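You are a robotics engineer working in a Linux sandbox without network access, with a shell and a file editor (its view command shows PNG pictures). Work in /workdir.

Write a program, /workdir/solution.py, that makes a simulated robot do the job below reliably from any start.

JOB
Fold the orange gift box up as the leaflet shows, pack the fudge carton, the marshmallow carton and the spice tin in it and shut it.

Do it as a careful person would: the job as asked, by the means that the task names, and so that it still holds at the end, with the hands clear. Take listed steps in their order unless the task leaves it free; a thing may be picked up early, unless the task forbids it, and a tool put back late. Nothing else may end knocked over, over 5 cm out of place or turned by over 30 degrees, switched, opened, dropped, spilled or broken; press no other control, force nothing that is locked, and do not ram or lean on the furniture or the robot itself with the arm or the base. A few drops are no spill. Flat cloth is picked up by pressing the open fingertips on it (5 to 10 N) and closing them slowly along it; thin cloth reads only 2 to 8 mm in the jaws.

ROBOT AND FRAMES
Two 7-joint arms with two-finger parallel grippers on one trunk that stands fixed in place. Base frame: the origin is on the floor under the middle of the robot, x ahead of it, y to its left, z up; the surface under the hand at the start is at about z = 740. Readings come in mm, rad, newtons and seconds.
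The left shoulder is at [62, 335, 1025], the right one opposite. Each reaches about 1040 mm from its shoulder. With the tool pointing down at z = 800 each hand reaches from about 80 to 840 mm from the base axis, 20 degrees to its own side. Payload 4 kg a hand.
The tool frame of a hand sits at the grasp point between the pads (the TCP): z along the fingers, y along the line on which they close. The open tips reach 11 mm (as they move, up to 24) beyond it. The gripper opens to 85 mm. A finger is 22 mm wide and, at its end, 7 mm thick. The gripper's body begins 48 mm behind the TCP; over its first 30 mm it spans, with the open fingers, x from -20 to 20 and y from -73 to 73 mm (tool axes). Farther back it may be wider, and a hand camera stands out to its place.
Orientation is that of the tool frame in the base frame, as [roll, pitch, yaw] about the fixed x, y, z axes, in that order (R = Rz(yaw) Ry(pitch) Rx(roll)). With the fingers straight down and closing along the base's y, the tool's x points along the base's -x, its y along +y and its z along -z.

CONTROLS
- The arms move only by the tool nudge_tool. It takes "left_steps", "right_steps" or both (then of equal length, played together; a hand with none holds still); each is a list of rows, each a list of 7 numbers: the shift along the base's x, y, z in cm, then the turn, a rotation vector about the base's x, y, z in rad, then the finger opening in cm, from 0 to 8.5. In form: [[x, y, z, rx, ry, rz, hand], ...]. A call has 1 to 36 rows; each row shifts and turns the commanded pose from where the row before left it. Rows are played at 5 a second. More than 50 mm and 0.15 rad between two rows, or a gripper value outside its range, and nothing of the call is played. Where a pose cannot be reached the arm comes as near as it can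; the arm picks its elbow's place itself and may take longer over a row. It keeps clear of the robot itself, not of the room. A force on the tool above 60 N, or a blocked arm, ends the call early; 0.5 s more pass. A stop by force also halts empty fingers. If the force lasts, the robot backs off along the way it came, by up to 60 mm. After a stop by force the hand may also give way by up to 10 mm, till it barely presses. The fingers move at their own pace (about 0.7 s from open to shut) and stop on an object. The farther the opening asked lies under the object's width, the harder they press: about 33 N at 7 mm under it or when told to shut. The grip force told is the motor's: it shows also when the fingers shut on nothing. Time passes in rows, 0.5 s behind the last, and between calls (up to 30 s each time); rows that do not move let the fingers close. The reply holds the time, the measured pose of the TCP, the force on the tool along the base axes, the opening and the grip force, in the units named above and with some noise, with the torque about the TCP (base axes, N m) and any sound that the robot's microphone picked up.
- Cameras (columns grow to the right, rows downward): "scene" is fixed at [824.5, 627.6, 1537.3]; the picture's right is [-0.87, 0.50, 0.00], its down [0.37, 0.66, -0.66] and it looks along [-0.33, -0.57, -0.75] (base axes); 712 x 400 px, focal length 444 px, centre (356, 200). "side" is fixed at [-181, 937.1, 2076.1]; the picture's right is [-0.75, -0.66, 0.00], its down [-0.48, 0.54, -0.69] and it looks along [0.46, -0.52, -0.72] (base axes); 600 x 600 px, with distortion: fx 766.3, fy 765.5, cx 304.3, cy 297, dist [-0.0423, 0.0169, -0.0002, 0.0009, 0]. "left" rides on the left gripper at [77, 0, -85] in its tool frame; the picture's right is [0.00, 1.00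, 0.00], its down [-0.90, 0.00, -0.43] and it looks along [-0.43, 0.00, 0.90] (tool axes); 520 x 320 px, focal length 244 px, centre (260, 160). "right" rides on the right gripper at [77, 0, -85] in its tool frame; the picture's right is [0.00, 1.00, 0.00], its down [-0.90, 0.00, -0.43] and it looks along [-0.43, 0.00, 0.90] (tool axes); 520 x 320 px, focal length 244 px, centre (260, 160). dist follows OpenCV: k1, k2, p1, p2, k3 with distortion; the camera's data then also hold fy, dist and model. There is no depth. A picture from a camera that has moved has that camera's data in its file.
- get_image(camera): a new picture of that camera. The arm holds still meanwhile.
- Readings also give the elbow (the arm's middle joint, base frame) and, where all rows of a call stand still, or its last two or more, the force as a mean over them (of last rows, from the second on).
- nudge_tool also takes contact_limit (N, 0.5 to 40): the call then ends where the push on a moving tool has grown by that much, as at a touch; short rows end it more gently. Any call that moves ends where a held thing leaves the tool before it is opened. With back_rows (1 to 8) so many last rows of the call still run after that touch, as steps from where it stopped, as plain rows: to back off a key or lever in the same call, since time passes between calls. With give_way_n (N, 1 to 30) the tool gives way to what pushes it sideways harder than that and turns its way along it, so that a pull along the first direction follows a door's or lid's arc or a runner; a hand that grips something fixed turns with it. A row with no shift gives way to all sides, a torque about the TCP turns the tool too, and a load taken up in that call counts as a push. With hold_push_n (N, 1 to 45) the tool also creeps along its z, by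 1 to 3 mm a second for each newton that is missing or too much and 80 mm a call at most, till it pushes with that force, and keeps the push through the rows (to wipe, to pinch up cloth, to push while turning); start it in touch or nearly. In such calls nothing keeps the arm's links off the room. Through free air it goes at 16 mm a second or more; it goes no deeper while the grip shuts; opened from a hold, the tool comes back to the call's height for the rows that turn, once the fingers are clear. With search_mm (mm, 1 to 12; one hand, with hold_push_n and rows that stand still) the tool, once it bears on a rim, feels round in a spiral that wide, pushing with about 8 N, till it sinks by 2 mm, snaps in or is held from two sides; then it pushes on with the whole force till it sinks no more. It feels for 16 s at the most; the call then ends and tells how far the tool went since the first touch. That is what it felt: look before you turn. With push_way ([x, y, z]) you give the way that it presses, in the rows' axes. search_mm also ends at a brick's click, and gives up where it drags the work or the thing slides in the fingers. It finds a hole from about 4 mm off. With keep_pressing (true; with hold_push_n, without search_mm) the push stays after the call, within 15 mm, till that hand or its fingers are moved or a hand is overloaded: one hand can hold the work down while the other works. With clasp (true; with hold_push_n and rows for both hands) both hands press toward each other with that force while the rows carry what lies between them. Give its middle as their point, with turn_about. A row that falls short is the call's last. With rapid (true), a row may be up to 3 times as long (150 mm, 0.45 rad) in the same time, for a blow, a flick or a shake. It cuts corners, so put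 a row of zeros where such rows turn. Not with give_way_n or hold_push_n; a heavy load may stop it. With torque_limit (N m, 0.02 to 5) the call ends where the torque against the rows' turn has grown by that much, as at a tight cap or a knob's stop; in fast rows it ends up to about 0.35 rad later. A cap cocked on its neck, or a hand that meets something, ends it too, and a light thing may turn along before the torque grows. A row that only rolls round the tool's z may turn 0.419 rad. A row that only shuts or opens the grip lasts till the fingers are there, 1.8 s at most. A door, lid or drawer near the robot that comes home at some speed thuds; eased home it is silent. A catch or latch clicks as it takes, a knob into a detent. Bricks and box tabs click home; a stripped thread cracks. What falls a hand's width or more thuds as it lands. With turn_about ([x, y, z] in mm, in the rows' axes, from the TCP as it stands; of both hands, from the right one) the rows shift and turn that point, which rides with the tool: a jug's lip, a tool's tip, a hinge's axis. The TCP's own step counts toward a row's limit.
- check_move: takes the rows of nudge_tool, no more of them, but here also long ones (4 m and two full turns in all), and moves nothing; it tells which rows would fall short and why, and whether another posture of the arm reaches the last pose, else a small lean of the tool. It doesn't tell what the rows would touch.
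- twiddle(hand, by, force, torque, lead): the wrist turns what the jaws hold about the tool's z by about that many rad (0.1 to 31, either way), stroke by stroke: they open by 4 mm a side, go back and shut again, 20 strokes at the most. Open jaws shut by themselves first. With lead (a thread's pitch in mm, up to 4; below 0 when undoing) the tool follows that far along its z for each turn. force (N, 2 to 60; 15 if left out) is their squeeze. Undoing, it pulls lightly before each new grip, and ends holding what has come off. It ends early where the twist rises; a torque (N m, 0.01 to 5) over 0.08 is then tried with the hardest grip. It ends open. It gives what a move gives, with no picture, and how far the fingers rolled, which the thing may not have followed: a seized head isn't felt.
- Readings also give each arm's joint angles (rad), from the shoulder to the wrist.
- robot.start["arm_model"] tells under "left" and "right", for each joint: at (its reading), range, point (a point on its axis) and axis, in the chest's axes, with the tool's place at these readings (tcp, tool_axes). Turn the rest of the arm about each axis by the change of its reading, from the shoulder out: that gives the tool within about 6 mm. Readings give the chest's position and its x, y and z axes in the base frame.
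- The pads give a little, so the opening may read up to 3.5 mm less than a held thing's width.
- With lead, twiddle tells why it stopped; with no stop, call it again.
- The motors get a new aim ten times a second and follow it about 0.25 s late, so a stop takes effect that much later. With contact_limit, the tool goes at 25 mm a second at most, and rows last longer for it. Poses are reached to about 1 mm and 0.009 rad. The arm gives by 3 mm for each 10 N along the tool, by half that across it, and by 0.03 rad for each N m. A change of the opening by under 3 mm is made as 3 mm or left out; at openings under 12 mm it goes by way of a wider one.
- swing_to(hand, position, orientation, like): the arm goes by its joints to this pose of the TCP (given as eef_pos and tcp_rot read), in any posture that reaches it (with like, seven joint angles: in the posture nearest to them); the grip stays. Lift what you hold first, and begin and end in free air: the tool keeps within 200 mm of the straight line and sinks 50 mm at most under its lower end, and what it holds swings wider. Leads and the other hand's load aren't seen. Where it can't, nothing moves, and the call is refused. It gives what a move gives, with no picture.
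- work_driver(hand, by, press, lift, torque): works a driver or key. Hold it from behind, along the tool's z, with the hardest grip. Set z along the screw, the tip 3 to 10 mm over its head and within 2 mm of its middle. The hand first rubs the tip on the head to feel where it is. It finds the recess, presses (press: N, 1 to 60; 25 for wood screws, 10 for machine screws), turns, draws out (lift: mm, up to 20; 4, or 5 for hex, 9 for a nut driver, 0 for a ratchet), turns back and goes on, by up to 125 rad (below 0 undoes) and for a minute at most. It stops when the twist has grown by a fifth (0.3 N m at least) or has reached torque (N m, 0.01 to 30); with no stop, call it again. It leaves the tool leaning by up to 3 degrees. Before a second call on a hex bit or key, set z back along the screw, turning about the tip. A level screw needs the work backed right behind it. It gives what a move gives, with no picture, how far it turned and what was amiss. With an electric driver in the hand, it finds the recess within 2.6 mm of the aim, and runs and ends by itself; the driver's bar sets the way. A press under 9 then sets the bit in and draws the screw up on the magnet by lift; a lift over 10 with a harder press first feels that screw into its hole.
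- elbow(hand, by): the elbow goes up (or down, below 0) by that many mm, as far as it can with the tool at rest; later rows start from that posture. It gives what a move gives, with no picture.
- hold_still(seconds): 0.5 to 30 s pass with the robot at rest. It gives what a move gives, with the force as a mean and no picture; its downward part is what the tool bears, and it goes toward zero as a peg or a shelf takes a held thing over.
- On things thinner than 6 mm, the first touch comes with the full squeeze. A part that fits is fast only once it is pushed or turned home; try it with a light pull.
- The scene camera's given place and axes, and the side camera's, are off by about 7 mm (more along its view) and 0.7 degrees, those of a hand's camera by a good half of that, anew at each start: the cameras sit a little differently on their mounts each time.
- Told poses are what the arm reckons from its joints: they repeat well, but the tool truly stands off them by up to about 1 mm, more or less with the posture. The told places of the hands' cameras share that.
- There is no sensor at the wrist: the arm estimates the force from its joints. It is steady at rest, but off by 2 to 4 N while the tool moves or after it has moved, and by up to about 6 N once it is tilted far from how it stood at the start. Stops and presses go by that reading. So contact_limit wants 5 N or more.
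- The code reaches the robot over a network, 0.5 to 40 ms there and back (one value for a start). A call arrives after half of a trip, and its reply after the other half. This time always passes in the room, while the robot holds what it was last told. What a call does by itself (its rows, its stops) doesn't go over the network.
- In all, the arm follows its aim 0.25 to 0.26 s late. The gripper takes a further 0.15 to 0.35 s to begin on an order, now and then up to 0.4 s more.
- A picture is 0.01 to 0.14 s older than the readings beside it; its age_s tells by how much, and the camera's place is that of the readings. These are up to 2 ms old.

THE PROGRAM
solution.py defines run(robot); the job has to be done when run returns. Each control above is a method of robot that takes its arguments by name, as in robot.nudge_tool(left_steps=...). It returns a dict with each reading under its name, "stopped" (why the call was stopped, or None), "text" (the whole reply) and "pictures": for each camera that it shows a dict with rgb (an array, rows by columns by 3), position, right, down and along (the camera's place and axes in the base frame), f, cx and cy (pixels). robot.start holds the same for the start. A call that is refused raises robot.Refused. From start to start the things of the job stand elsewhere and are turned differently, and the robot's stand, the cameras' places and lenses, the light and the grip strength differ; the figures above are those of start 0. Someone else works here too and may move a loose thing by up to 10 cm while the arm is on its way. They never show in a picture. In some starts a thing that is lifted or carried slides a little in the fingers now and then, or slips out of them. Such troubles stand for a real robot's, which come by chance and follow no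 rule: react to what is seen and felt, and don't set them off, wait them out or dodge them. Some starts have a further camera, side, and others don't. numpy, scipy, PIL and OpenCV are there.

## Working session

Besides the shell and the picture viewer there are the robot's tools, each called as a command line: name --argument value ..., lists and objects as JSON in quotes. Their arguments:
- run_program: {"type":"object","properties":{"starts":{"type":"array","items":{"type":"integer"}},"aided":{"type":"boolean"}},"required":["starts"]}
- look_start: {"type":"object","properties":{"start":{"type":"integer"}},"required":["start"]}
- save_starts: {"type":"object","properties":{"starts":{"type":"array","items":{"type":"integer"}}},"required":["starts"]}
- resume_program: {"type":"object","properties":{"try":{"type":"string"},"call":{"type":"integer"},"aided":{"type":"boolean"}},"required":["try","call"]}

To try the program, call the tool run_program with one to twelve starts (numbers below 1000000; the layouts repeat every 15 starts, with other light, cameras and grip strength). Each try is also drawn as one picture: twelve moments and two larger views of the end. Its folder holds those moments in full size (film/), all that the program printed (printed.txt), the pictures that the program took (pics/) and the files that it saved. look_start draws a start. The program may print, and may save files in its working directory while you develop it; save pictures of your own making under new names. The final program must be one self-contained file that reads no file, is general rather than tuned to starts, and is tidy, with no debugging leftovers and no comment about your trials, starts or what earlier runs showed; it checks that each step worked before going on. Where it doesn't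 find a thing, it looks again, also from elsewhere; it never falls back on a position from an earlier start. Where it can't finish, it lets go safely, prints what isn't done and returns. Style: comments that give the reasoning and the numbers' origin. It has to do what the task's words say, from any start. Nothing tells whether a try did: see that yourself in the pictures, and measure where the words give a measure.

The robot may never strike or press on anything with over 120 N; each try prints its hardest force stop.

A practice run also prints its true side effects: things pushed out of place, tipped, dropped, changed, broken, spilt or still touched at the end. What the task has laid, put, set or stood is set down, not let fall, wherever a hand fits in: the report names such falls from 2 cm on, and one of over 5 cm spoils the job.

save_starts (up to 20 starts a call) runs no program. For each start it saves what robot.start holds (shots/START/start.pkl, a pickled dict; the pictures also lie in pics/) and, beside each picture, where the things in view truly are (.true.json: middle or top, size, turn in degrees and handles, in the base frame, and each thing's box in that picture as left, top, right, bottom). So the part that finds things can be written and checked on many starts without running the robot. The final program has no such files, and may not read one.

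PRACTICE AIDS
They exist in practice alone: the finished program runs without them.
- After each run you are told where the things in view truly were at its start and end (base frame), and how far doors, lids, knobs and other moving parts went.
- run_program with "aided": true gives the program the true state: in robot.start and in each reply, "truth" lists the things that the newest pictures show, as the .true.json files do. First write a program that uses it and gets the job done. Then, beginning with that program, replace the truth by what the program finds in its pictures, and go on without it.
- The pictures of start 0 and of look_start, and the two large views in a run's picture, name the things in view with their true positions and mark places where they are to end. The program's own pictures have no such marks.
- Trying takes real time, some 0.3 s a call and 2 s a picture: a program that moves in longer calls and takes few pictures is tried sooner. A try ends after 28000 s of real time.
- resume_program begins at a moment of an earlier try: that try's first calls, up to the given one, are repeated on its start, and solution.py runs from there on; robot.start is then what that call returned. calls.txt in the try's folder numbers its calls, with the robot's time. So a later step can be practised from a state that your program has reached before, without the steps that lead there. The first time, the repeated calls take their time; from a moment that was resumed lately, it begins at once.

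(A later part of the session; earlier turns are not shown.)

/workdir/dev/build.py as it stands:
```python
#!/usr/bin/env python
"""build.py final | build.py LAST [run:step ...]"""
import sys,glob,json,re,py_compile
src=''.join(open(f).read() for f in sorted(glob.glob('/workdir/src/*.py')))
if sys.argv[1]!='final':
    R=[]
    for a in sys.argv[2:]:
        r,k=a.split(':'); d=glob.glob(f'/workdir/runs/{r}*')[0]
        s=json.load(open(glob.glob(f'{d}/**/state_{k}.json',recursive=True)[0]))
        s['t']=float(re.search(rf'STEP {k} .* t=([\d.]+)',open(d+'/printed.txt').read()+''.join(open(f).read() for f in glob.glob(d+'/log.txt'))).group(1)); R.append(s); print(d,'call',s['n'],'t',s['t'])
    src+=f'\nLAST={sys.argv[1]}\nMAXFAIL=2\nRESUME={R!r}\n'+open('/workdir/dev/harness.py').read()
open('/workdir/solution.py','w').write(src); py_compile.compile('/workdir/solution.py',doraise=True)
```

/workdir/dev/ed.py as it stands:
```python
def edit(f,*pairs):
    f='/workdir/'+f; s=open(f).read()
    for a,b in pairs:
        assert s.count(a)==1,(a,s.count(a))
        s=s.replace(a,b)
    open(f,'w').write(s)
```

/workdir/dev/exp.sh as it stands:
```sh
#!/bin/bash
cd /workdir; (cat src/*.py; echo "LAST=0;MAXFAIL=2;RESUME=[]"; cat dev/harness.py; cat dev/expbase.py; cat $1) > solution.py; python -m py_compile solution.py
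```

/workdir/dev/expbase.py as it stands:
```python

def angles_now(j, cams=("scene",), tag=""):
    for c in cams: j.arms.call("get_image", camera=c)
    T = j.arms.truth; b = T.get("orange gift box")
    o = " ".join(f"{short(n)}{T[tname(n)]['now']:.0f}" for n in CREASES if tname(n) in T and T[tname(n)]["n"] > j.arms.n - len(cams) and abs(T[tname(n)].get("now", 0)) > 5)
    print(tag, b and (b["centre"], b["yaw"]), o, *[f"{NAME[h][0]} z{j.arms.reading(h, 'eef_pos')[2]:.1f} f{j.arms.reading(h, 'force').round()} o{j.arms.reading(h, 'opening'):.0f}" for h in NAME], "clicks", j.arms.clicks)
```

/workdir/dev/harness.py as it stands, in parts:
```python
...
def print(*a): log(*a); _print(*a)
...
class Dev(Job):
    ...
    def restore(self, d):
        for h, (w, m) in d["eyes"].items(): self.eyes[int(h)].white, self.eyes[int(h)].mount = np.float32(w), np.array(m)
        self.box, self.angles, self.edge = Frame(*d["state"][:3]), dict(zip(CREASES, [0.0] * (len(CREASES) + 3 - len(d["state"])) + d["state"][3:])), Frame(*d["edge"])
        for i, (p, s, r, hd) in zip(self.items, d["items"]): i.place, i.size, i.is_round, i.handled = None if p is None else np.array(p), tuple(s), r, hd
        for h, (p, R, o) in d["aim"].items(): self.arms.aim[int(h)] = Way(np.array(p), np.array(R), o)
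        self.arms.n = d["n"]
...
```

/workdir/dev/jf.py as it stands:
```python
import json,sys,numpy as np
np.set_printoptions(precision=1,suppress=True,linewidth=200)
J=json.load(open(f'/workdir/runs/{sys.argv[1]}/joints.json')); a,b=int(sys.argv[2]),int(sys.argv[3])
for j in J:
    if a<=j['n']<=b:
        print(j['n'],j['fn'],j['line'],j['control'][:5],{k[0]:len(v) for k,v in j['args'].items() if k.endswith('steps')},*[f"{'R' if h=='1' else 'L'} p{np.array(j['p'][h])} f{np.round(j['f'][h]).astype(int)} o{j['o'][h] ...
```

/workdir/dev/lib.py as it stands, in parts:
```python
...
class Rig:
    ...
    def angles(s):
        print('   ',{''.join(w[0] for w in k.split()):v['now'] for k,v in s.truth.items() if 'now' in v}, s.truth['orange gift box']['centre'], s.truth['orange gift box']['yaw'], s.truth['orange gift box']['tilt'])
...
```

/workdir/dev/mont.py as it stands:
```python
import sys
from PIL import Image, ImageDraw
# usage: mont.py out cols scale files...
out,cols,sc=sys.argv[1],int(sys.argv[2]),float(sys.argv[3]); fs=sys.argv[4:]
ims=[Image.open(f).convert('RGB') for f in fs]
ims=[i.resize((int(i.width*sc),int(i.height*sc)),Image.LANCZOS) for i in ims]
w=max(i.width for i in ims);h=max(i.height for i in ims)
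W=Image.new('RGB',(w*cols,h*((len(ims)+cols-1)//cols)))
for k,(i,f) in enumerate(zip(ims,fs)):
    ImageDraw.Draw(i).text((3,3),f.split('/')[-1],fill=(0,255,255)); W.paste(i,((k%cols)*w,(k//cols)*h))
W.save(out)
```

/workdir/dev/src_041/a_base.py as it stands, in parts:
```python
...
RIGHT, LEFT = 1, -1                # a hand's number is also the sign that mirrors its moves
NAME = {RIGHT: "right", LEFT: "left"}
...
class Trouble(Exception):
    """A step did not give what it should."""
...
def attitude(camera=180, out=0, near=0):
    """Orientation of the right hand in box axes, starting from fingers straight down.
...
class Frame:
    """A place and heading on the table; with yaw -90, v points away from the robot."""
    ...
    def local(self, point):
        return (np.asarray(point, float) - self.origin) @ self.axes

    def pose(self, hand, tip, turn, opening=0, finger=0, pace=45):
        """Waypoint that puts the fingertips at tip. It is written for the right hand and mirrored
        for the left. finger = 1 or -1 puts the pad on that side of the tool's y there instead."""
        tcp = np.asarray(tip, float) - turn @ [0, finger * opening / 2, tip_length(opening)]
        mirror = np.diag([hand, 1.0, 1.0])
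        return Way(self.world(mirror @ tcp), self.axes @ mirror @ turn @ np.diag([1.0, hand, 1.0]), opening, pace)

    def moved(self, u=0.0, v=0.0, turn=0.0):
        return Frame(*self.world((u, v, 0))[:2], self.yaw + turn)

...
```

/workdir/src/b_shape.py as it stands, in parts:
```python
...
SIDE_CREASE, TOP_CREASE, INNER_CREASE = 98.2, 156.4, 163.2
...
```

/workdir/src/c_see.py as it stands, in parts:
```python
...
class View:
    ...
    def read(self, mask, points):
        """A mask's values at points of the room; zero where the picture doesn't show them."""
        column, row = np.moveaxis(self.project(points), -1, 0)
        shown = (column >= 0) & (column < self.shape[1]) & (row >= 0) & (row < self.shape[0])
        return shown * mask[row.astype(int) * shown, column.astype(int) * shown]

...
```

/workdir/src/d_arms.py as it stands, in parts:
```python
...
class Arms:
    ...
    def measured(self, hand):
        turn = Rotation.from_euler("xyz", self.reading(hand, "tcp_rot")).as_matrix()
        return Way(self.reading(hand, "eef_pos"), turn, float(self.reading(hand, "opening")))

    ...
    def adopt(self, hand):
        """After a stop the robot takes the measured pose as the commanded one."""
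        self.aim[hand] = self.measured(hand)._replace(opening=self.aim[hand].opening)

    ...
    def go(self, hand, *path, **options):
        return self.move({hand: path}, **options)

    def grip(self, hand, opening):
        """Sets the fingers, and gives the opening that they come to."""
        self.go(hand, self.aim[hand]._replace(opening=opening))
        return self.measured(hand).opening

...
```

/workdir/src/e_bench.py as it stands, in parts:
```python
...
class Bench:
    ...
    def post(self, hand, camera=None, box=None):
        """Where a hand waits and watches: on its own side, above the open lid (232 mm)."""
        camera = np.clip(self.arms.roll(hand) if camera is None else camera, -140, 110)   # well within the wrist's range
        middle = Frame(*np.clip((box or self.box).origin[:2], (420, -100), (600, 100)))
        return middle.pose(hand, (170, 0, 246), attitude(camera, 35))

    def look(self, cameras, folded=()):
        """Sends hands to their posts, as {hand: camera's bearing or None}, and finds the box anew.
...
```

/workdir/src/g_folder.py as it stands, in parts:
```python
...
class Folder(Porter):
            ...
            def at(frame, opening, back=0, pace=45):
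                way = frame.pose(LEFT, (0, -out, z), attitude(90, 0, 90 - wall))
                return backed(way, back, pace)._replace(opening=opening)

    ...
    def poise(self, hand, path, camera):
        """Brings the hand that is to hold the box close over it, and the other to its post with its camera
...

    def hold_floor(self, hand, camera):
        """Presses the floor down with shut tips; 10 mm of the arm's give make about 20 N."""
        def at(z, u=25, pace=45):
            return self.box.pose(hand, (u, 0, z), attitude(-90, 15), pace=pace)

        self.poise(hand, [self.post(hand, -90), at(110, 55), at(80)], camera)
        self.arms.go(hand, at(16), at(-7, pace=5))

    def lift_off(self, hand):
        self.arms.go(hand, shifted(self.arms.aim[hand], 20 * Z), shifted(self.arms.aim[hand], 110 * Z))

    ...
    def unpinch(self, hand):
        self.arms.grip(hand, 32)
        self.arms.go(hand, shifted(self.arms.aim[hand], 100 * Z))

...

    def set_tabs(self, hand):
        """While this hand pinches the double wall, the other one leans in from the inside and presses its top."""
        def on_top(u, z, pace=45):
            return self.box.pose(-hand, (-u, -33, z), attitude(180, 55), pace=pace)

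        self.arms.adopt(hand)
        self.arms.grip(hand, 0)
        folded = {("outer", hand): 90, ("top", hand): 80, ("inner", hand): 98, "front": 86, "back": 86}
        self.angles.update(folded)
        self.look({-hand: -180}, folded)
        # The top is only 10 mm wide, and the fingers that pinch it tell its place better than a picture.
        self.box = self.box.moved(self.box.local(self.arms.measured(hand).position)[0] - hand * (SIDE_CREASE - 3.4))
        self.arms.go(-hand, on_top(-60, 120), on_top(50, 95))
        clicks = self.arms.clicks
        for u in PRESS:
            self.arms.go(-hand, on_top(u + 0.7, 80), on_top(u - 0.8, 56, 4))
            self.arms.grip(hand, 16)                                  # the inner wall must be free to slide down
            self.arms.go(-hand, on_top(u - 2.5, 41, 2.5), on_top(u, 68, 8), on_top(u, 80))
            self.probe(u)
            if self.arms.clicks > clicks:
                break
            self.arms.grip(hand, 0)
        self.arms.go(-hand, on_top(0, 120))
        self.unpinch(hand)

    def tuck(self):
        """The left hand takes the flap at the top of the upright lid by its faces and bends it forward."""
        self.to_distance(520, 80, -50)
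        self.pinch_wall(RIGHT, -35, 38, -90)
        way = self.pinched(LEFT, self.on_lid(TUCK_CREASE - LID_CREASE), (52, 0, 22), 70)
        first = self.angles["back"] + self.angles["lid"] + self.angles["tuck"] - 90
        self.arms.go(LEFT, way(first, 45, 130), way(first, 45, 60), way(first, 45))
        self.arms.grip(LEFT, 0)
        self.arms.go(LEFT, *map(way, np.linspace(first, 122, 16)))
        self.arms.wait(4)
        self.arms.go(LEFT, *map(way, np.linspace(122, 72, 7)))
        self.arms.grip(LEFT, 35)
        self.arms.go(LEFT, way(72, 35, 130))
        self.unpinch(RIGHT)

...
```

```bash
cd /workdir && python dev/jf.py 041_start3 203 212;python dev/jf.py 041_start3 222 233; echo; python dev/jf.py 041_start7 219 227;python dev/jf.py 041_start7 237 248; echo; python dev/jf.py 041_start12 196 205;python dev/jf.py 041_start12 215 226; for s in 3 7 12; do grep -E "#(20[0-9]|21[0-9]|22[0-9]|23[0-9]|24[0-9]) " runs/041_start$s/log.txt | cut -c1-250; echo; done
```

```text
203 inner_wall 1208 nudge {'l': 3} R p[532.6 -84.9 776.1] f[0 0 3] o30 L p[520.7  94.6 867.8] f[0 1 0] o26
204 inner_wall 1208 nudge {'r': 1, 'l': 1} R p[532.6 -85.  776.1] f[0 0 2] o30 L p[520.3  96.4 884.3] f[ 1  0 -1] o26
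205 inner_wall 1211 nudge {'r': 1} R p[532.8 -84.9 776.7] f[ 1 -2  2] o9 L p[520.2  96.3 884.3] f[ 1  0 -1] o26
206 settle 561 nudge {'l': 12} R p[532.7 -85.  776.7] f[ 0 -1  3] o9 L p[ 520.1  183.8 1006. ] f[0 1 0] o0
208 inner_wall 1215 nudge {'l': 18} R p[532.7 -85.2 776.6] f[-1 -1  2] o9 L p[486.1 -63.7 816.6] f[-3  2  9] o0
209 inner_wall 1216 nudge {'r': 1} R p[532.6 -85.1 776.8] f[-1 -1  2] o16 L p[486.2 -63.4 816.1] f[-3  2  8] o0
210 inner_wall 1217 nudge {'l': 7} R p[532.4 -85.1 776.9] f[-1 -1  2] o16 L p[486.6 -63.7 811.7] f[-4  3 26] o0
211 inner_wall 1218 nudge {'l': 8} R p[532.7 -85.1 776.5] f[ 1 -2  3] o16 L p[485.8  30.8 875.3] f[ 0  2 -1] o0
212 unpinch 1175 nudge {'r': 1} R p[532.7 -85.1 776.5] f[ 1 -2  3] o32 L p[486.   30.7 874.8] f[ 0  2 -1] o0
222 inner_wall 1195 nudge {'l': 13} R p[535.2 -83.6 782.2] f[-1 -2  3] o10 L p[517.7 140.1 822.3] f[ 0  3 -3] o46
223 inner_wall 1201 nudge {'l': 14} R p[535.2 -83.6 782.3] f[-1 -2  2] o10 L p[531.2  96.6 778.3] f[0 2 2] o32
224 unpinch 1175 nudge {'r': 1} R p[534.9 -83.3 782.3] f[-1 -2  4] o32 L p[531.2  96.4 778.2] f[1 2 2] o32
225 unpinch 1176 nudge {'r': 3} R p[535.7 -83.6 881.3] f[1 1 2] o32 L p[531.   96.2 778.1] f[1 1 2] o31
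226 inner_wall 1211 nudge {'l': 1} R p[535.7 -83.7 881.4] f[1 1 2] o32 L p[531.3  95.8 779.2] f[0 2 3] o22
227 settle 561 nudge {'r': 9} R p[ 521.  -172.  1005.6] f[ 1 -2  2] o0 L p[530.9  96.3 779.6] f[-1  2  2] o19
229 inner_wall 1215 nudge {'r': 19} R p[491.8  78.6 818.3] f[-3 -1 16] o0 L p[530.8  96.1 779. ] f[2 1 2] o9
230 inner_wall 1216 nudge {'l': 1} R p[492.   78.9 817.2] f[ 0 -1 16] o0 L p[530.6  96.2 777.6] f[1 1 0] o16
231 inner_wall 1217 nudge {'r': 7} R p[492.   79.8 814.9] f[-5 -1 35] o0 L p[530.4  96.1 778. ] f[1 0 0] o16
232 inner_wall 1218 nudge {'r': 8} R p[494.  -16.4 874.5] f[-1  0  1] o0 L p[530.8  96.1 777.7] f[1 0 0] o16
233 unpinch 1175 nudge {'l': 1} R p[493.9 -15.8 873.8] f[-1  0  0] o0 L p[530.8  96.1 777.7] f[1 0 0] o32

219 inner_wall 1208 nudge {'l': 3} R p[531.1 -82.  775.5] f[1 0 0] o31 L p[520.4  96.4 884. ] f[-1  0 -1] o27
220 inner_wall 1211 nudge {'r': 1} R p[531.2 -82.7 775.4] f[2 0 0] o9 L p[520.4  96.4 883.8] f[-1  0 -1] o27
221 settle 561 nudge {'l': 12} R p[531.2 -82.8 775.5] f[1 0 0] o9 L p[ 520.4  184.5 1006.3] f[-1  1  0] o0
223 inner_wall 1215 nudge {'l': 18} R p[531.1 -82.3 775.4] f[1 0 1] o9 L p[490.7 -61.9 817.2] f[-2  2 14] o0
224 inner_wall 1216 nudge {'r': 1} R p[531.  -82.3 775.5] f[1 0 0] o16 L p[490.7 -61.9 817. ] f[-2  2 14] o0
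225 inner_wall 1217 nudge {'l': 7} R p[530.7 -82.2 775.7] f[1 0 0] o16 L p[490.8 -62.7 813.8] f[-6  2 32] o0
226 inner_wall 1218 nudge {'l': 8} R p[531.2 -82.3 775.4] f[0 1 1] o16 L p[490.4  32.1 875. ] f[1 1 1] o0
227 unpinch 1175 nudge {'r': 1} R p[531.1 -82.2 775.4] f[0 1 1] o32 L p[490.2  31.8 874.5] f[0 1 1] o0
237 inner_wall 1195 nudge {'l': 13} R p[542.5 -78.1 781.8] f[ 1  0 -1] o10 L p[521.9 144.8 823. ] f[0 2 2] o46
238 inner_wall 1201 nudge {'l': 14} R p[542.9 -78.5 782. ] f[ 1 -2  0] o10 L p[535.9 101.1 780.8] f[-1  2  4] o31
239 unpinch 1175 nudge {'r': 1} R p[542.2 -77.7 782.4] f[0 1 0] o32 L p[535.4 101.  780.3] f[-2  2  4] o31
240 unpinch 1176 nudge {'r': 3} R p[542.1 -77.7 882.6] f[ 1  2 -2] o32 L p[535.5 101.  779.9] f[-1  2  4] o31
241 inner_wall 1211 nudge {'l': 1} R p[542.1 -77.9 881.9] f[ 1  2 -2] o32 L p[535.9  99.6 781.2] f[-1 -1  5] o9
242 settle 561 nudge {'r': 9} R p[ 526.7 -166.8 1005.8] f[2 4 0] o0 L p[535.9  99.4 781.2] f[ 0 -1  5] o9
244 inner_wall 1215 nudge {'r': 19} R p[506.5  77.2 816.1] f[ 0  1 11] o0 L p[536.3 100.9 780.9] f[-1  2  5] o9
245 inner_wall 1216 nudge {'l': 1} R p[506.3  77.1 814.3] f[-1  2  8] o0 L p[536.3 100.9 780.9] f[ 0  0 -1] o16
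246 inner_wall 1217 nudge {'r': 7} R p[506.9  77.5 810.9] f[-4  1 26] o0 L p[536.2 100.8 780.9] f[ 1  0 -2] o16
247 inner_wall 1218 nudge {'r': 8} R p[509.  -16.3 874.6] f[ 1  4 -1] o0 L p[536.2 100.9 780.9] f[-2  1  0] o16
248 unpinch 1175 nudge {'l': 1} R p[509.2 -16.3 874.5] f[ 1  4 -1] o0 L p[536.2 100.8 781. ] f[-2  1  0] o32

196 inner_wall 1201 nudge {'r': 2, 'l': 2} R p[530.4 -83.5 777.3] f[-1  3  3] o31 L p[520.8  94.9 804.2] f[-1  2 13] o31
197 inner_wall 1208 nudge {'l': 3} R p[530.6 -84.2 776.8] f[-1  1  2] o31 L p[519.5  95.8 881.6] f[ 0  1 -1] o27
198 inner_wall 1211 nudge {'r': 1} R p[530.3 -84.  776.4] f[0 2 1] o9 L p[519.5  95.9 881.5] f[ 0  1 -1] o27
199 settle 561 nudge {'l': 12} R p[530.3 -84.  776.4] f[-1  2  1] o9 L p[ 519.2  183.4 1003.9] f[0 0 0] o0
201 inner_wall 1215 nudge {'l': 19} R p[530.2 -84.  776.3] f[-1  0 -1] o9 L p[492.6 -67.4 818.6] f[-2  3 19] o0
202 inner_wall 1216 nudge {'r': 1} R p[529.9 -83.9 776.8] f[-1  0 -1] o16 L p[492.6 -67.6 818.3] f[-2  3 19] o0
203 inner_wall 1217 nudge {'l': 7} R p[529.7 -83.9 777. ] f[-1 -1 -1] o16 L p[492.5 -68.  815.8] f[-5  4 40] o0
204 inner_wall 1218 nudge {'l': 8} R p[530.2 -84.  776.6] f[0 1 0] o16 L p[492.2  27.6 873. ] f[1 1 1] o0
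205 unpinch 1175 nudge {'r': 1} R p[530.2 -83.9 776.6] f[0 1 0] o32 L p[492.5  27.5 872.6] f[2 1 1] o0
215 inner_wall 1195 nudge {'l': 13} R p[538.4 -86.2 781.2] f[-1 -1  1] o10 L p[525.5 136.9 820.5] f[1 2 0] o46
216 inner_wall 1201 nudge {'l': 14} R p[538.5 -85.8 781.1] f[0 0 1] o10 L p[537.8  92.3 777.8] f[0 1 4] o31
217 unpinch 1175 nudge {'r': 1} R p[538.4 -85.8 781.1] f[0 0 1] o32 L p[537.7  92.2 777.5] f[0 1 4] o31
218 unpinch 1176 nudge {'r': 3} R p[538.8 -85.7 882.1] f[ 0  0 -1] o32 L p[537.8  92.4 777.4] f[0 1 3] o31
219 inner_wall 1211 nudge {'l': 1} R p[538.7 -85.6 881.6] f[ 0  0 -1] o32 L p[537.7  92.3 777.8] f[-1  2  3] o22
220 settle 561 nudge {'r': 8} R p[ 525.  -174.8 1005. ] f[-1  0  0] o0 L p[537.9  92.1 777.7] f[-1  3  5] o19
222 inner_wall 1215 nudge {'r': 19} R p[502.5  76.6 818.3] f[-5 -4 16] o0 L p[538.5  94.1 776.9] f[4 2 2] o9
223 inner_wall 1216 nudge {'l': 1} R p[502.9  76.9 817.2] f[-4 -2 14] o0 L p[538.3  94.2 776.9] f[2 1 0] o16
224 inner_wall 1217 nudge {'r': 7} R p[502.7  78.6 815.3] f[-6 -3 33] o0 L p[538.1  94.  777.2] f[1 0 0] o16
225 inner_wall 1218 nudge {'r': 8} R p[503.3 -17.4 873.9] f[-1  0 -1] o0 L p[538.5  94.2 776.8] f[ 0  0 -1] o16
226 unpinch 1175 nudge {'l': 1} R p[503.2 -17.  873.4] f[-1  0 -1] o0 L p[538.5  94.2 776.8] f[-1  0 -1] o32
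  #203 inner_wall:1208 TEXT ['stopped in row 3 (left hand): the held thing left the tool; the commanded pose is now the measured one']
  #207 look q0.99 at [518.8  10.7 -89.7] err[-2.2 -0.3  0.3] fr85/83 ba79/83 li5/-1 Rfe91/90 Rbe90/90 Rw18/14 Ro90/90 Rt90/70 Ri88/110 Lfe94 Lbe83/82 Lo40
  #210 inner_wall:1217 TEXT ['heard: click, click']
  #216 look q0.97 at [522.7   9.5 -88.4] err[ 0.7 -1.5  0.6] fr88 ba84 Rfe92/90 Rbe90 Rw17/13 Ro92/90 Rt96/94 Ri87/86 Lfe91 Lbe85/82 Lo39
STEP 9 lock the left inner wall #216 t=430.30 real=739
  #219 look q1.00 at [521.1  11.3 -88.5] err[-0.9  0.3  0.5] fr89/87 ba85/87 Rfe93/90 Rbe90/90 Rw15/13 Ro91/90 Rt96/94 Ri87/86 Lfe92 Lbe86 Lo40
  #228 look q0.99 at [526.2   3.5 -88.7] err[ 2.2 -1.5  0.3] fr88/88 ba86/87 Rfe93 Rbe90 Rw15/14 Ro88 Rt96 Ri87/87 Lfe92/90 Lbe86/90 Lo90/89 Lt90/80 Li88/88
  #230 inner_wall:1216 TEXT ['heard: click, click']
  #231 force {1: 35, -1: 1}
  #237 look q0.98 at [525.9  -1.6 -88.5] err[ 0.9 -0.6  0.5] fr90 ba87 Rfe94/90 Rbe89/90 Rw16/14 Ro91/90 Rt96/92 Ri87/87 Lfe90 Lbe82 Lo90/90 Lt93/95 Li87
STEP 10 pack the fudge carton #237 t=466.20 real=811
  #239 fudge [0.87, 0.42, 0.35] [520.5 378.4 -31.5] 42 [-0.5  0.4  0.5]
  #239 marsh [0.8] [600.6 411.4 -90. ] 42 [-0.4  0.4  1. ]

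  #202 look q0.98 at [308.7  -0.6 -90.1] err[ 1.7 -0.6 -0.1] fr71/71 ba71/71 li6 Rfe88/90 Rbe83/84 Rw20/20 Ro52/48 Lfe95/92 Lbe80/80 Lo55/47
  #211 look q0.92 at [520.3   0.4 -89.7] err[0.3 0.4 0.3] fr73 ba69 li7 Rfe88/90 Rbe82/84 Rw21/20 Ro52/48 Lfe97 Lbe80/80 Lo50
  #214 look q0.84 at [520.8   0.3 -89.8] err[0.8 0.3 0.2] fr73/72 ba69/70 li6/6 Rfe88 Rbe82 Rw18/20 Ro51 Lfe96/92 Lbe80/80 Lo50/47
  #222 look q0.84 at [524.1  12.8 -89.8] err[-1.9  0.8  0.2] fr85/83 ba81/83 li5/3 Rfe88/90 Rbe82/90 Rw18/20 Ro90/90 Rt90/69 Ri88/111 Lfe97/92 Lbe81 Lo44
  #225 inner_wall:1217 TEXT ['heard: click, click']
  #225 force {1: 1, -1: 33}
  #231 look q0.96 at [528.2  14.  -88.9] err[1.2 0.  0.1] fr88 ba86 Rfe88/90 Rbe85 Rw19/17 Ro90/90 Rt93/87 Ri87/92 Lfe96 Lbe83/82 Lo43
STEP 9 lock the left inner wall #231 t=473.70 real=832
  #234 look q0.96 at [527.6  16.9 -87.9] err[-0.4  0.9  0.1] fr89/88 ba86/87 Rfe88/90 Rbe85/90 Rw17/17 Ro90/90 Rt92/87 Ri87/92 Lfe96 Lbe83 Lo43
  #243 look q0.96 at [542.1   4.4 -88. ] err[2.1 1.4 0. ] fr90/88 ba87/87 Rfe88 Rbe84 Rw17/17 Ro87 Rt92 Ri87/94 Lfe96/90 Lbe83/90 Lo87/90 Lt90/70 Li88/110
  #245 inner_wall:1216 TEXT ['heard: click, click']

  #200 look q0.99 at [524.8   8.8 -90.2] err[-0.2 -1.2 -0.2] fr85/83 ba82/83 li6/4 Rfe91/90 Rbe83/90 Rw18/14 Ro90/90 Rt90/69 Ri88/111 Lfe97/93 Lbe82 Lo40
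  #203 inner_wall:1217 TEXT ['heard: click, click']
  #203 force {1: 2, -1: 40}
  #209 look q0.98 at [525.   10.6 -89.8] err[-1.   0.6  0.2] fr89 ba86 Rfe91 Rbe84 Rw13/14 Ro90/90 Rt91/95 Ri87 Lfe96/92 Lbe84/81 Lo41/38
STEP 9 lock the left inner wall #209 t=406.80 real=708
  #212 look q0.99 at [525.8   9.3 -89.6] err[-0.2 -1.7  0.4] fr89/87 ba86/86 Rfe91/90 Rbe85/90 Rw13/14 Ro91/90 Rt90/95 Ri87/86 Lfe96 Lbe84 Lo39
  #221 look q0.99 at [536.    3.  -89.8] err[0.  2.  0.2] fr88/88 ba87/87 Rfe92 Rbe86 Rw13/14 Ro89 Rt90 Ri87/86 Lfe96/90 Lbe84/90 Lo90/89 Lt90/79 Li88/90
  #223 inner_wall:1216 TEXT ['heard: click, click']
  #224 force {1: 34, -1: 1}
  #230 look q0.98 at [538.7  -0.1 -89.6] err[ 0.7 -0.1  0.4] fr87 ba92 Rfe93/90 Rbe87 Rw13/14 Ro92/90 Rt90/93 Ri87/87 Lfe96 Lbe84 Lo91/90 Lt88/95 Li87/86
STEP 10 pack the fudge carton #230 t=441.60 real=776
  #232 fudge [0.79, 0.62, 0.4] [698.6 350.3 -14.1] 42 [ 1.6 -0.7 -0.1]
  #232 marsh [0.86, 0.67] [580.7 350.1 -10.5] 42 [ 1.7  0.1 -0.5]
  #241 set_down:797 TEXT ["stopped in row 5 (left hand): the force on the tool changed by as much as was asked; the commanded pose now lies on the row's line, as far along as the tool got"]
  #244 fudge [0.4, 0.4, 0.35] no
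```

```bash
cd /workdir && python dev/mont.py /tmp/m.png 2 1.5 runs/045_start38/pics/277_right.png runs/045_start38/pics/282_right.png runs/045_start38/pics/288_right.png runs/045_start38/pics/298_right.png
```

```text
(no output)
```

View /tmp/m.png

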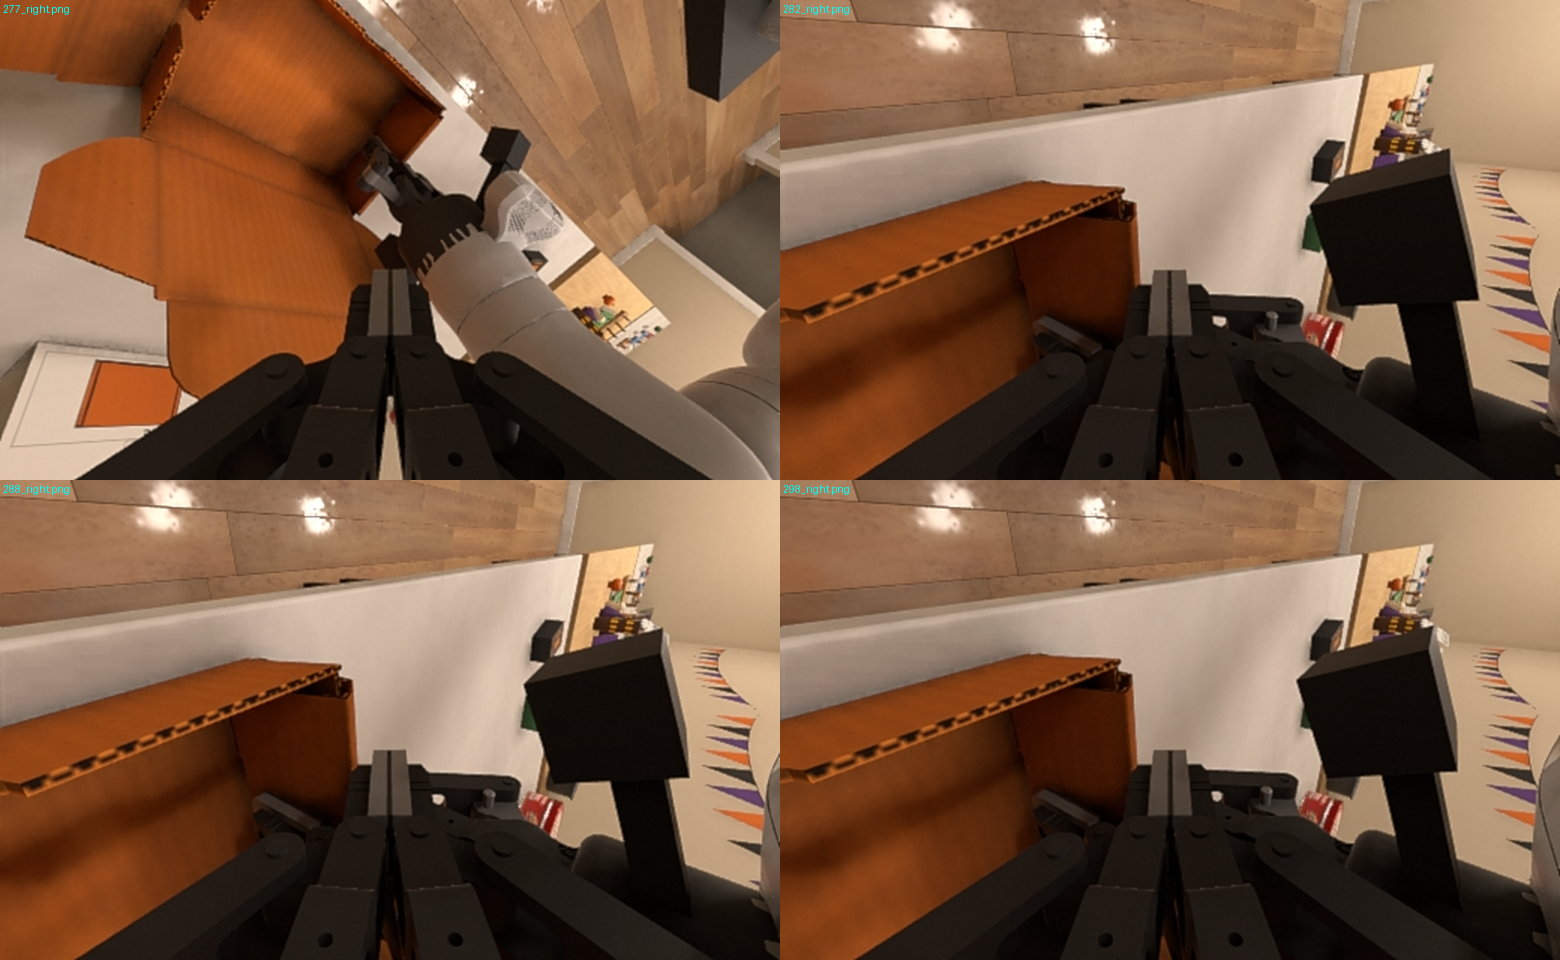

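```bash
cd /workdir && sed -n '215,300p' runs/045_start38/calls.txt | cut -c1-110 | awk 'NR<6 || NR>40'; cat dev/harness.py | head -120
```

```text
215 455.5 s nudge_tool
216 455.5 s get_image
217 457.0 s nudge_tool
218 458.3 s nudge_tool
219 462.4 s nudge_tool
255 562.3 s nudge_tool
256 563.7 s nudge_tool
257 566.6 s nudge_tool
258 566.6 s get_image
259 568.0 s nudge_tool
260 569.2 s nudge_tool
261 570.4 s nudge_tool
262 571.5 s nudge_tool
263 574.6 s nudge_tool
264 578.5 s swing_to
265 578.5 s get_image
266 578.6 s get_image
267 585.4 s nudge_tool
268 585.5 s get_image
269 585.6 s get_image
270 591.2 s nudge_tool
271 591.2 s get_image
272 591.3 s get_image


# ======================= DEV HARNESS =======================
import json, time, traceback
np.set_printoptions(precision=1, suppress=True, linewidth=220)
def tname(n):
    if isinstance(n, str): return {"floor": "-", "front": "front wall", "back": "back wall", "lid": "lid", "tuck": "tuck flap"}[n]
    return NAME[n[1]] + " " + {"wing": "lid wing", "outer": "outer wall", "top": "wall top", "inner": "inner wall"}.get(n[0], n[0])
def short(n): return n[:2] if isinstance(n, str) else NAME[n[1]][0].upper() + "".join(w[0] for w in n[0].split())
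JL = []; LOG = []; _print = print
def log(*a): LOG.append(" ".join(map(str, a)))
def print(*a): log(*a); _print(*a)
class DevArms(Arms):
    n = 0; truth = {}
    def call(self, control, **a):
        try: rep = super().call(control, **a)
        except Trouble: print("  REFUSED", control); raise
        self.n += 1; self.note(rep)
        odd = [l for l in rep["text"].split("\n") if l.strip() and not l.startswith(("t:", "left_", "right_", "chest", "left joints", "right joints", "stops so far"))]
        fr = [f for f in traceback.extract_stack() if f.name not in ("call", "move", "go", "grip", "carry", "wait", "swing")][-1]
        if odd and control != "get_image":
            log(f"  #{self.n} {fr.name}:{fr.lineno} TEXT", [l[:230] for l in odd])
        big = {h: round(norm(self.reading(h, "force"))) for h in NAME}
        if max(big.values()) > 32: log(f"  #{self.n} force", big)
        if control != "get_image":
            JL.append(dict(n=self.n, t=rep["t"], fn=fr.name, line=fr.lineno, control=control, args=a, q={h: self.reading(h, "joint angles").tolist() for h in NAME},
                           el={h: self.reading(h, "elbow").tolist() for h in NAME}, f={h: self.reading(h, "force").tolist() for h in NAME},
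                           p={h: self.reading(h, "eef_pos").tolist() for h in NAME}, r={h: self.reading(h, "tcp_rot").tolist() for h in NAME},
                           o={h: float(self.reading(h, "opening")) for h in NAME}))
        return rep
    def note(self, rep):
        t = rep.get("truth")
        if t:
            for x in (t["things"] if isinstance(t, dict) else t): self.truth[x["name"].replace("orange gift box ", "")] = dict(x, n=self.n)
class Dev(Job):
    def __init__(self, robot):
        super().__init__(robot); self.arms = DevArms(robot); self.arms.note(robot.start)
    def report(self, state, share):
        T = self.arms.truth; b = T.get("orange gift box"); o = f"  #{self.arms.n} look q{share:.2f} at {state[:3]}"
        if b: o += f" err{np.r_[state[:2] - b['centre'][:2], wrap(state[2] - b['yaw'])]}" + (f" TILT{b['tilt']}" if b['tilt'] > 2 else "")
        for n, a in zip(CREASES, state[3:]):
            t = T.get(tname(n)); t = t["now"] if t and t["n"] >= self.arms.n - 1 and "now" in t else None
            if abs(a) > 5 or (t and abs(t) > 5): o += f" {short(n)}{a:.0f}" + ("" if t is None else f"/{t:.0f}")
        log(o)
    def sight(self, item, views, least=0.66):
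        S = sorted((round(float(s[0]), 2) for v in views for s in item_sightings(item, v, lambda p: CARD * self.in_box(p), lambda p: True)), reverse=True)
        ok = super().sight(item, views, least); t = self.arms.truth.get(item.name)
        if ok or S: log(f"  #{self.arms.n} {item.name[:5]} {S[:3]}", *([item.place[:3], item.size[1], t and np.r_[item.place[:2] - t["centre"][:2], wrap(item.place[2] - t["yaw"], 180)]] if ok else ["no"]))
        return ok
    def save(self, k):
        d = dict(k=k, n=self.arms.n, eyes={h: [e.white.tolist(), e.mount.tolist()] for h, e in self.eyes.items()}, state=self.state().tolist(),
                 edge=[*self.edge.origin[:2].tolist(), float(self.edge.yaw)],
                 items=[[None if i.place is None else list(map(float, i.place)), i.size, i.is_round, i.handled] for i in self.items],
                 aim={h: [w.position.tolist(), w.turn.tolist(), float(w.opening)] for h, w in self.arms.aim.items()})
        json.dump(d, open(f"state_{k}.json", "w"))
    def restore(self, d):
        for h, (w, m) in d["eyes"].items(): self.eyes[int(h)].white, self.eyes[int(h)].mount = np.float32(w), np.array(m)
        self.box, self.angles, self.edge = Frame(*d["state"][:3]), dict(zip(CREASES, [0.0] * (len(CREASES) + 3 - len(d["state"])) + d["state"][3:])), Frame(*d["edge"])
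        for i, (p, s, r, hd) in zip(self.items, d["items"]): i.place, i.size, i.is_round, i.handled = None if p is None else np.array(p), tuple(s), r, hd
        for h, (p, R, o) in d["aim"].items(): self.arms.aim[int(h)] = Way(np.array(p), np.array(R), o)
        self.arms.n = d["n"]
    def run(self):
        steps = self.steps(); first = 0; t0 = time.time()
        try:
            d = None
            for c in RESUME:
                if abs(c["t"] - self.arms.reply["t"]) < 0.3: d = c
            if d: self.restore(d); first = d["k"]
            else:
                assert self.arms.reply["t"] < 1, self.arms.reply["t"]
                self.survey(); self.report(self.state(), 0); log("edge", self.edge.origin[0], self.edge.yaw, [e.mount for e in self.eyes.values()])
            for k in range(first, min(LAST + 1, len(steps))):
                log(f"STEP {k} {steps[k].what} #{self.arms.n} t={self.arms.reply['t']:.2f} real={time.time() - t0:.0f}"); self.save(k)
                self.carry_out(steps[k])
            print(f"STEP {k + 1} END #{self.arms.n} t={self.arms.reply['t']:.2f} real={time.time() - t0:.0f}"); self.save(k + 1)
        except Trouble as trouble:
            print("STOPPED", trouble)
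        except Exception:
            print(traceback.format_exc())
        open("log.txt", "w").write("\n".join(LOG) + "\n"); json.dump(JL, open("joints.json", "w"))
    def carry_out(self, step):
        self.fails = 0
        super().carry_out(step)
    def let_go(self):
        self.fails += 1
        if self.fails > MAXFAIL: raise Trouble("dev: enough")
        super().let_go()
def run(robot):
    Dev(robot).run()
```

```bash
cd /workdir && sed -n '232,242p' runs/045_start38/calls.txt; python - <<'E'
s=open('dev/x2.py').read().split('\n')[0]
open('dev/S38.py','w').write(s+'\n')
E
cat > dev/x3.py <<'E'
def run(robot):
    j=Dev(robot); j.restore(S); j.box=Frame(574.,-219.7,-90.5); hand=LEFT; self=j
    j.arms.aim={h:j.arms.measured(h)._replace(opening=0) for h in NAME}
    def on_top(u, z, pace=45):
        return self.box.pose(-hand, (-u, -33, z), attitude(180, 55), pace=pace)
    def P(tag):
        angles_now(j,("right",),tag); print("     ", j.box.local(j.arms.measured(RIGHT).position+24*j.arms.measured(RIGHT).turn[:,2]), j.box.local(j.arms.measured(LEFT).position))
    P("start")
    j.arms.go(RIGHT,on_top(95,80),on_top(93.5,56,4)); P("56")
    j.arms.go(RIGHT,on_top(92.6,48,2.5)); P("48")
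    j.arms.go(RIGHT,on_top(91.8,41,2.5)); P("41")
    for o in (13,16,0,20,0):
        if j.arms.clicks: break
        j.arms.grip(LEFT,o); P(f"open {o}")
    if not j.arms.clicks:
        j.arms.go(RIGHT,on_top(91,35,2.5)); P("35")
        for o in (14,0):
            j.arms.grip(LEFT,o); P(f"open {o}")
    j.arms.go(RIGHT,on_top(95,68,8),on_top(95,80)); P("off")
E
cat dev/S38.py dev/x3.py > /tmp/x.py; dev/exp.sh /tmp/x.py
```

```text
232 510.2 s nudge_tool
233 512.4 s elbow
234 519.6 s nudge_tool
235 521.2 s nudge_tool
236 523.9 s nudge_tool
237 530.8 s nudge_tool
238 530.9 s get_image
239 535.0 s nudge_tool
240 537.3 s nudge_tool
241 538.4 s nudge_tool
242 541.3 s nudge_tool
```

resume_program --try "045_start38" --call 239 --aided true

```text
start 38: the program ran to its end; ended at 543 s after 11 calls; force stops 0; side effects: none; picture: runs/046_start38/film.png
truly, at the start (base frame, mm): orange gift box middle [605.0, -31.0, 741.0], turned -73.0 degrees; fudge carton middle [649.0, 268.0, 755.0], turned 103.0 degrees; orange gift box inside top [609.0, -30.0, 743.0], turned -73.0 degrees; marshmallow carton middle [875.0, 201.0, 756.0], turned -179.0 degrees; spice tin middle [768.0, -248.0, 756.0], turned 25.0 degrees; orange gift box right front ear middle [555.0, -174.0, 741.0], turned to -0.0 degrees (shut 90.0, open 0.0); orange gift box front wall middle [519.0, -57.0, 741.0], turned to 0.0 degrees (shut 90.0, open 0.0); orange gift box right outer wall middle [642.0, -153.0, 741.0], turned to 0.0 degrees (shut 90.0, open 0.0); orange gift box right wall top middle [651.0, -184.0, 741.0], turned to 0.0 degrees (shut 90.0, open 0.0); orange gift box right inner wall middle [660.0, -215.0, 741.0], turned to 0.0 degrees (shut 90.0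, open 0.0); orange gift box right back ear middle [726.0, -123.0, 741.0], turned to 0.0 degrees (shut 90.0, open 0.0); orange gift box left front ear middle [485.0, 61.0, 741.0], turned to -0.0 degrees (shut 90.0, open 0.0); orange gift box back wall middle [692.0, -5.0, 741.0], turned to -0.0 degrees (shut 90.0, open 0.0); orange gift box left inner wall middle [551.0, 153.0, 741.0], turned to 0.0 degrees (shut 90.0, open 0.0); orange gift box left wall top middle [560.0, 122.0, 741.0], turned to 0.0 degrees (shut 90.0, open 0.0); orange gift box left outer wall middle [569.0, 91.0, 741.0], turned to 0.0 degrees (shut 90.0, open 0.0)
truly, at the end (base frame, mm): orange gift box middle [573.0, -220.0, 741.0], turned -90.0 degrees; fudge carton middle [608.0, 400.0, 755.0], turned 103.0 degrees; orange gift box inside top [577.0, -220.0, 743.0], turned -90.0 degrees; marshmallow carton middle [728.0, 400.0, 756.0], turned -179.0 degrees; spice tin middle [749.0, -401.0, 756.0], turned 25.0 degrees; orange gift box left inner wall middle [573.0, -128.0, 771.0], turned to 85.7 degrees (shut 90.0, open 0.0); orange gift box left outer wall middle [573.0, -121.0, 771.0], turned to 89.5 degrees (shut 90.0, open 0.0); orange gift box left wall top middle [573.0, -124.0, 799.0], turned to 93.6 degrees (shut 90.0, open 0.0); orange gift box left back ear middle [609.0, -124.0, 770.0], turned to 89.5 degrees (shut 90.0, open 0.0); orange gift box left front ear middle [538.0, -124.0, 770.0], turned to 89.5 degrees (shut 90.0, open 0.0); orange gift box left lid wing middle [638.0, -111.0, 861.0], turned to 9.0 degrees (shut 90.0, open 0.0); orange gift box front wall middle [510.0, -220.0, 770.0], turned to 87.3 degrees (shut 90.0, open 0.0); orange gift box back wall middle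 [636.0, -220.0, 771.0], turned to 87.3 degrees (shut 90.0, open 0.0); orange gift box lid middle [641.0, -220.0, 859.0], turned to -0.9 degrees (shut 90.0, open 0.0); orange gift box tuck flap middle [647.0, -220.0, 944.0], turned to -0.0 degrees (shut 90.0, open 0.0); orange gift box right back ear middle [609.0, -315.0, 770.0], turned to 89.0 degrees (shut 90.0, open 0.0)
truly, parts that move: orange gift box right front ear turns from 90 (shut) to 0 (open) degrees: -0 at the start, -0 to 92.5 on the way, 91.1 at the end; orange gift box front wall turns from 90 (shut) to 0 (open) degrees: 0 at the start, 0 to 92.2 on the way, 87.3 at the end; orange gift box right outer wall turns from 90 (shut) to 0 (open) degrees: 0 at the start, 0 to 47.7 on the way, 46.8 at the end; orange gift box right wall top turns from 90 (shut) to 0 (open) degrees: 0 at the start, 0 to 1.3 on the way, 1.2 at the end; orange gift box right inner wall turns from 90 (shut) to 0 (open) degrees: 0 at the start, 0 to 1.4 on the way, 1.2 at the end; orange gift box right back ear turns from 90 (shut) to 0 (open) degrees: 0 at the start, 0 to 90.4 on the way, 89 at the end; orange gift box left front ear turns from 90 (shut) to 0 (open) degrees: -0 at the start, -0 to 93.2 on the way, 89.5 at the end; orange gift box back wall turns from 90 (shut) to 0 (open) degrees: -0 at the start, -0 to 89.6 on the way, 87.3 at the end
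start ([573.0, -220.0, 742.0], -90.0) fr83 ba83 Rbe89 Lfe90 Lbe90 Lw9 Lo90 Lt69 Li111 r z847.7 f[-1.  0. -1.] o0 l z777.0 f[2. 0. 1.] o9 clicks 0
      [-48.5 -33.   93.8] [-94.9   3.5  37. ]
56 ([573.0, -220.0, 742.0], -90.0) fr83 ba83 Rbe89 Lfe90 Lbe90 Lw9 Lo90 Lt69 Li111 r z819.0 f[-4. -1. 16.] o0 l z776.8 f[ 1. -0. -2.] o9 clicks 0
      [-95.7 -33.   65.5] [-94.8   3.3  36.8]
48 ([573.0, -220.0, 742.0], -90.0) fr83 ba83 Rbe89 Lfe90 Lbe90 Lw9 Lo90 Lt69 Li111 r z817.9 f[-7. -1. 28.] o0 l z776.8 f[ 2. -1. -2.] o9 clicks 0
      [-95.2 -32.8  64.7] [-94.8   3.3  36.8]
41 ([573.0, -220.0, 742.0], -90.0) fr83 ba83 Rbe89 Lfe90 Lbe90 Lw9 Lo90 Lt70 Li110 r z817.4 f[-9. -3. 40.] o0 l z776.7 f[ 3. -0. -2.] o9 clicks 0
      [-95.6 -32.8  64.4] [-95.    3.4  36.7]
open 13 ([574.0, -220.0, 744.0], -90.0) fr84 ba84 Rbe89 Lfe90 Lbe90 Lw9 Lo90 Lt85 Li96 r z816.1 f[-8. -2. 38.] o0 l z777.7 f[ 2.  1. -0.] o13 clicks 2
      [-95.7 -32.6  63.1] [-94.4   2.5  37.7]
off ([573.0, -220.0, 741.0], -90.0) fr87 ba87 Rbe89 Lfe90 Lbe90 Lw9 Lo90 Lt94 Li86 r z833.2 f[-1. -2. -2.] o0 l z778.6 f[3. 2. 0.] o13 clicks 2
      [-95.6 -33.6  79.4] [-95.2   4.2  38.6]
```

```bash
cd /workdir && python - <<'E'
import sys; sys.path.insert(0,'dev')
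from ed import edit
s=open('src/g_folder.py').read()
a=s.index('    def set_tabs(self, hand):'); b=s.index('    def tuck(self):')
new='''    def set_tabs(self, hand):
        """While this hand pinches the double wall, the other one leans in from the inside and presses its top
        with 40 N. Pinched, the tabs stand just beyond their slots; they drop in as the pinch eases."""
        def on_top(u, z, pace=45):
            return self.box.pose(-hand, (-u, min(-33, pinch[1] - 42), z), attitude(180, 55), pace=pace)

        def clicked():
            return self.arms.clicks > clicks

        clicks = self.arms.clicks
        self.arms.adopt(hand)
        self.arms.grip(hand, 0)
        folded = {("outer", hand): 90, ("top", hand): 80, ("inner", hand): 98, "front": 86, "back": 86}
        self.angles.update(folded)
        self.look({-hand: -180}, folded)
        # The top is only 10 mm wide, and the fingers that pinch it tell its place better than a picture.
        pinch = self.box.local(self.arms.measured(hand).position)
        self.box = self.box.moved(pinch[0] - hand * (SIDE_CREASE - 3.4))
        self.arms.go(-hand, on_top(-60, 120), on_top(50, 95))
        for u in (94.5, 93, 96.5):
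            self.arms.go(-hand, on_top(u + 1.5, 80), on_top(u, 56, 4), on_top(u - 1.7, 41, 2.5))
            for opening in (13, 17, 0):
                if not clicked():
                    self.arms.grip(hand, opening)
            self.arms.go(-hand, on_top(u + 1.5, 68, 8), on_top(u + 1.5, 80))
            if clicked():
                break
        self.arms.go(-hand, on_top(0, 120))
        if clicked():
            return self.unpinch(hand)
        self.hold_floor(-hand)     # a loose flap wedges itself between the fingers, and they would lift the box
        self.unpinch(hand)
        self.lift_off(-hand)
        raise Trouble("the tabs did not click")

'''
s=s[:a]+new+s[b:]
open('src/g_folder.py','w').write(s)
edit('src/g_folder.py',('''    def hold_floor(self, hand, camera):
        """Presses the floor down with shut tips; 10 mm of the arm's give make about 20 N."""
''','''    def hold_floor(self, hand, camera=None):
        """Presses the floor down with shut tips; 10 mm of the arm's give make about 20 N.
        Without a bearing for its camera, the other hand stays where it is."""
'''),('''        self.poise(hand, [self.post(hand, -90), at(110, 55), at(80)], camera)
        self.arms.go(hand, at(16), at(-7, pace=5))
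''','''        way_in = [self.post(hand, -90), at(110, 55), at(80)]
        if camera is not None:
            self.poise(hand, way_in, camera)
            way_in = []
        self.arms.go(hand, *way_in, at(16), at(-7, pace=5))
'''))
E
grep -n "STEP 8" runs/042_start*/log.txt; python dev/build.py 17 042_start30:8 042_start31:8 042_start40:8 042_start38:8
```

```text
runs/042_start30/log.txt:46:STEP 8 lock the left inner wall #186 t=393.80 real=681
runs/042_start31/log.txt:50:STEP 8 lock the left inner wall #212 t=410.20 real=734
runs/042_start38/log.txt:55:STEP 8 lock the left inner wall #213 t=441.70 real=750
runs/042_start40/log.txt:53:STEP 8 lock the left inner wall #215 t=434.60 real=727
/workdir/runs/042_start30 call 186 t 393.8
/workdir/runs/042_start31 call 212 t 410.2
/workdir/runs/042_start40 call 215 t 434.6
/workdir/runs/042_start38 call 213 t 441.7
```

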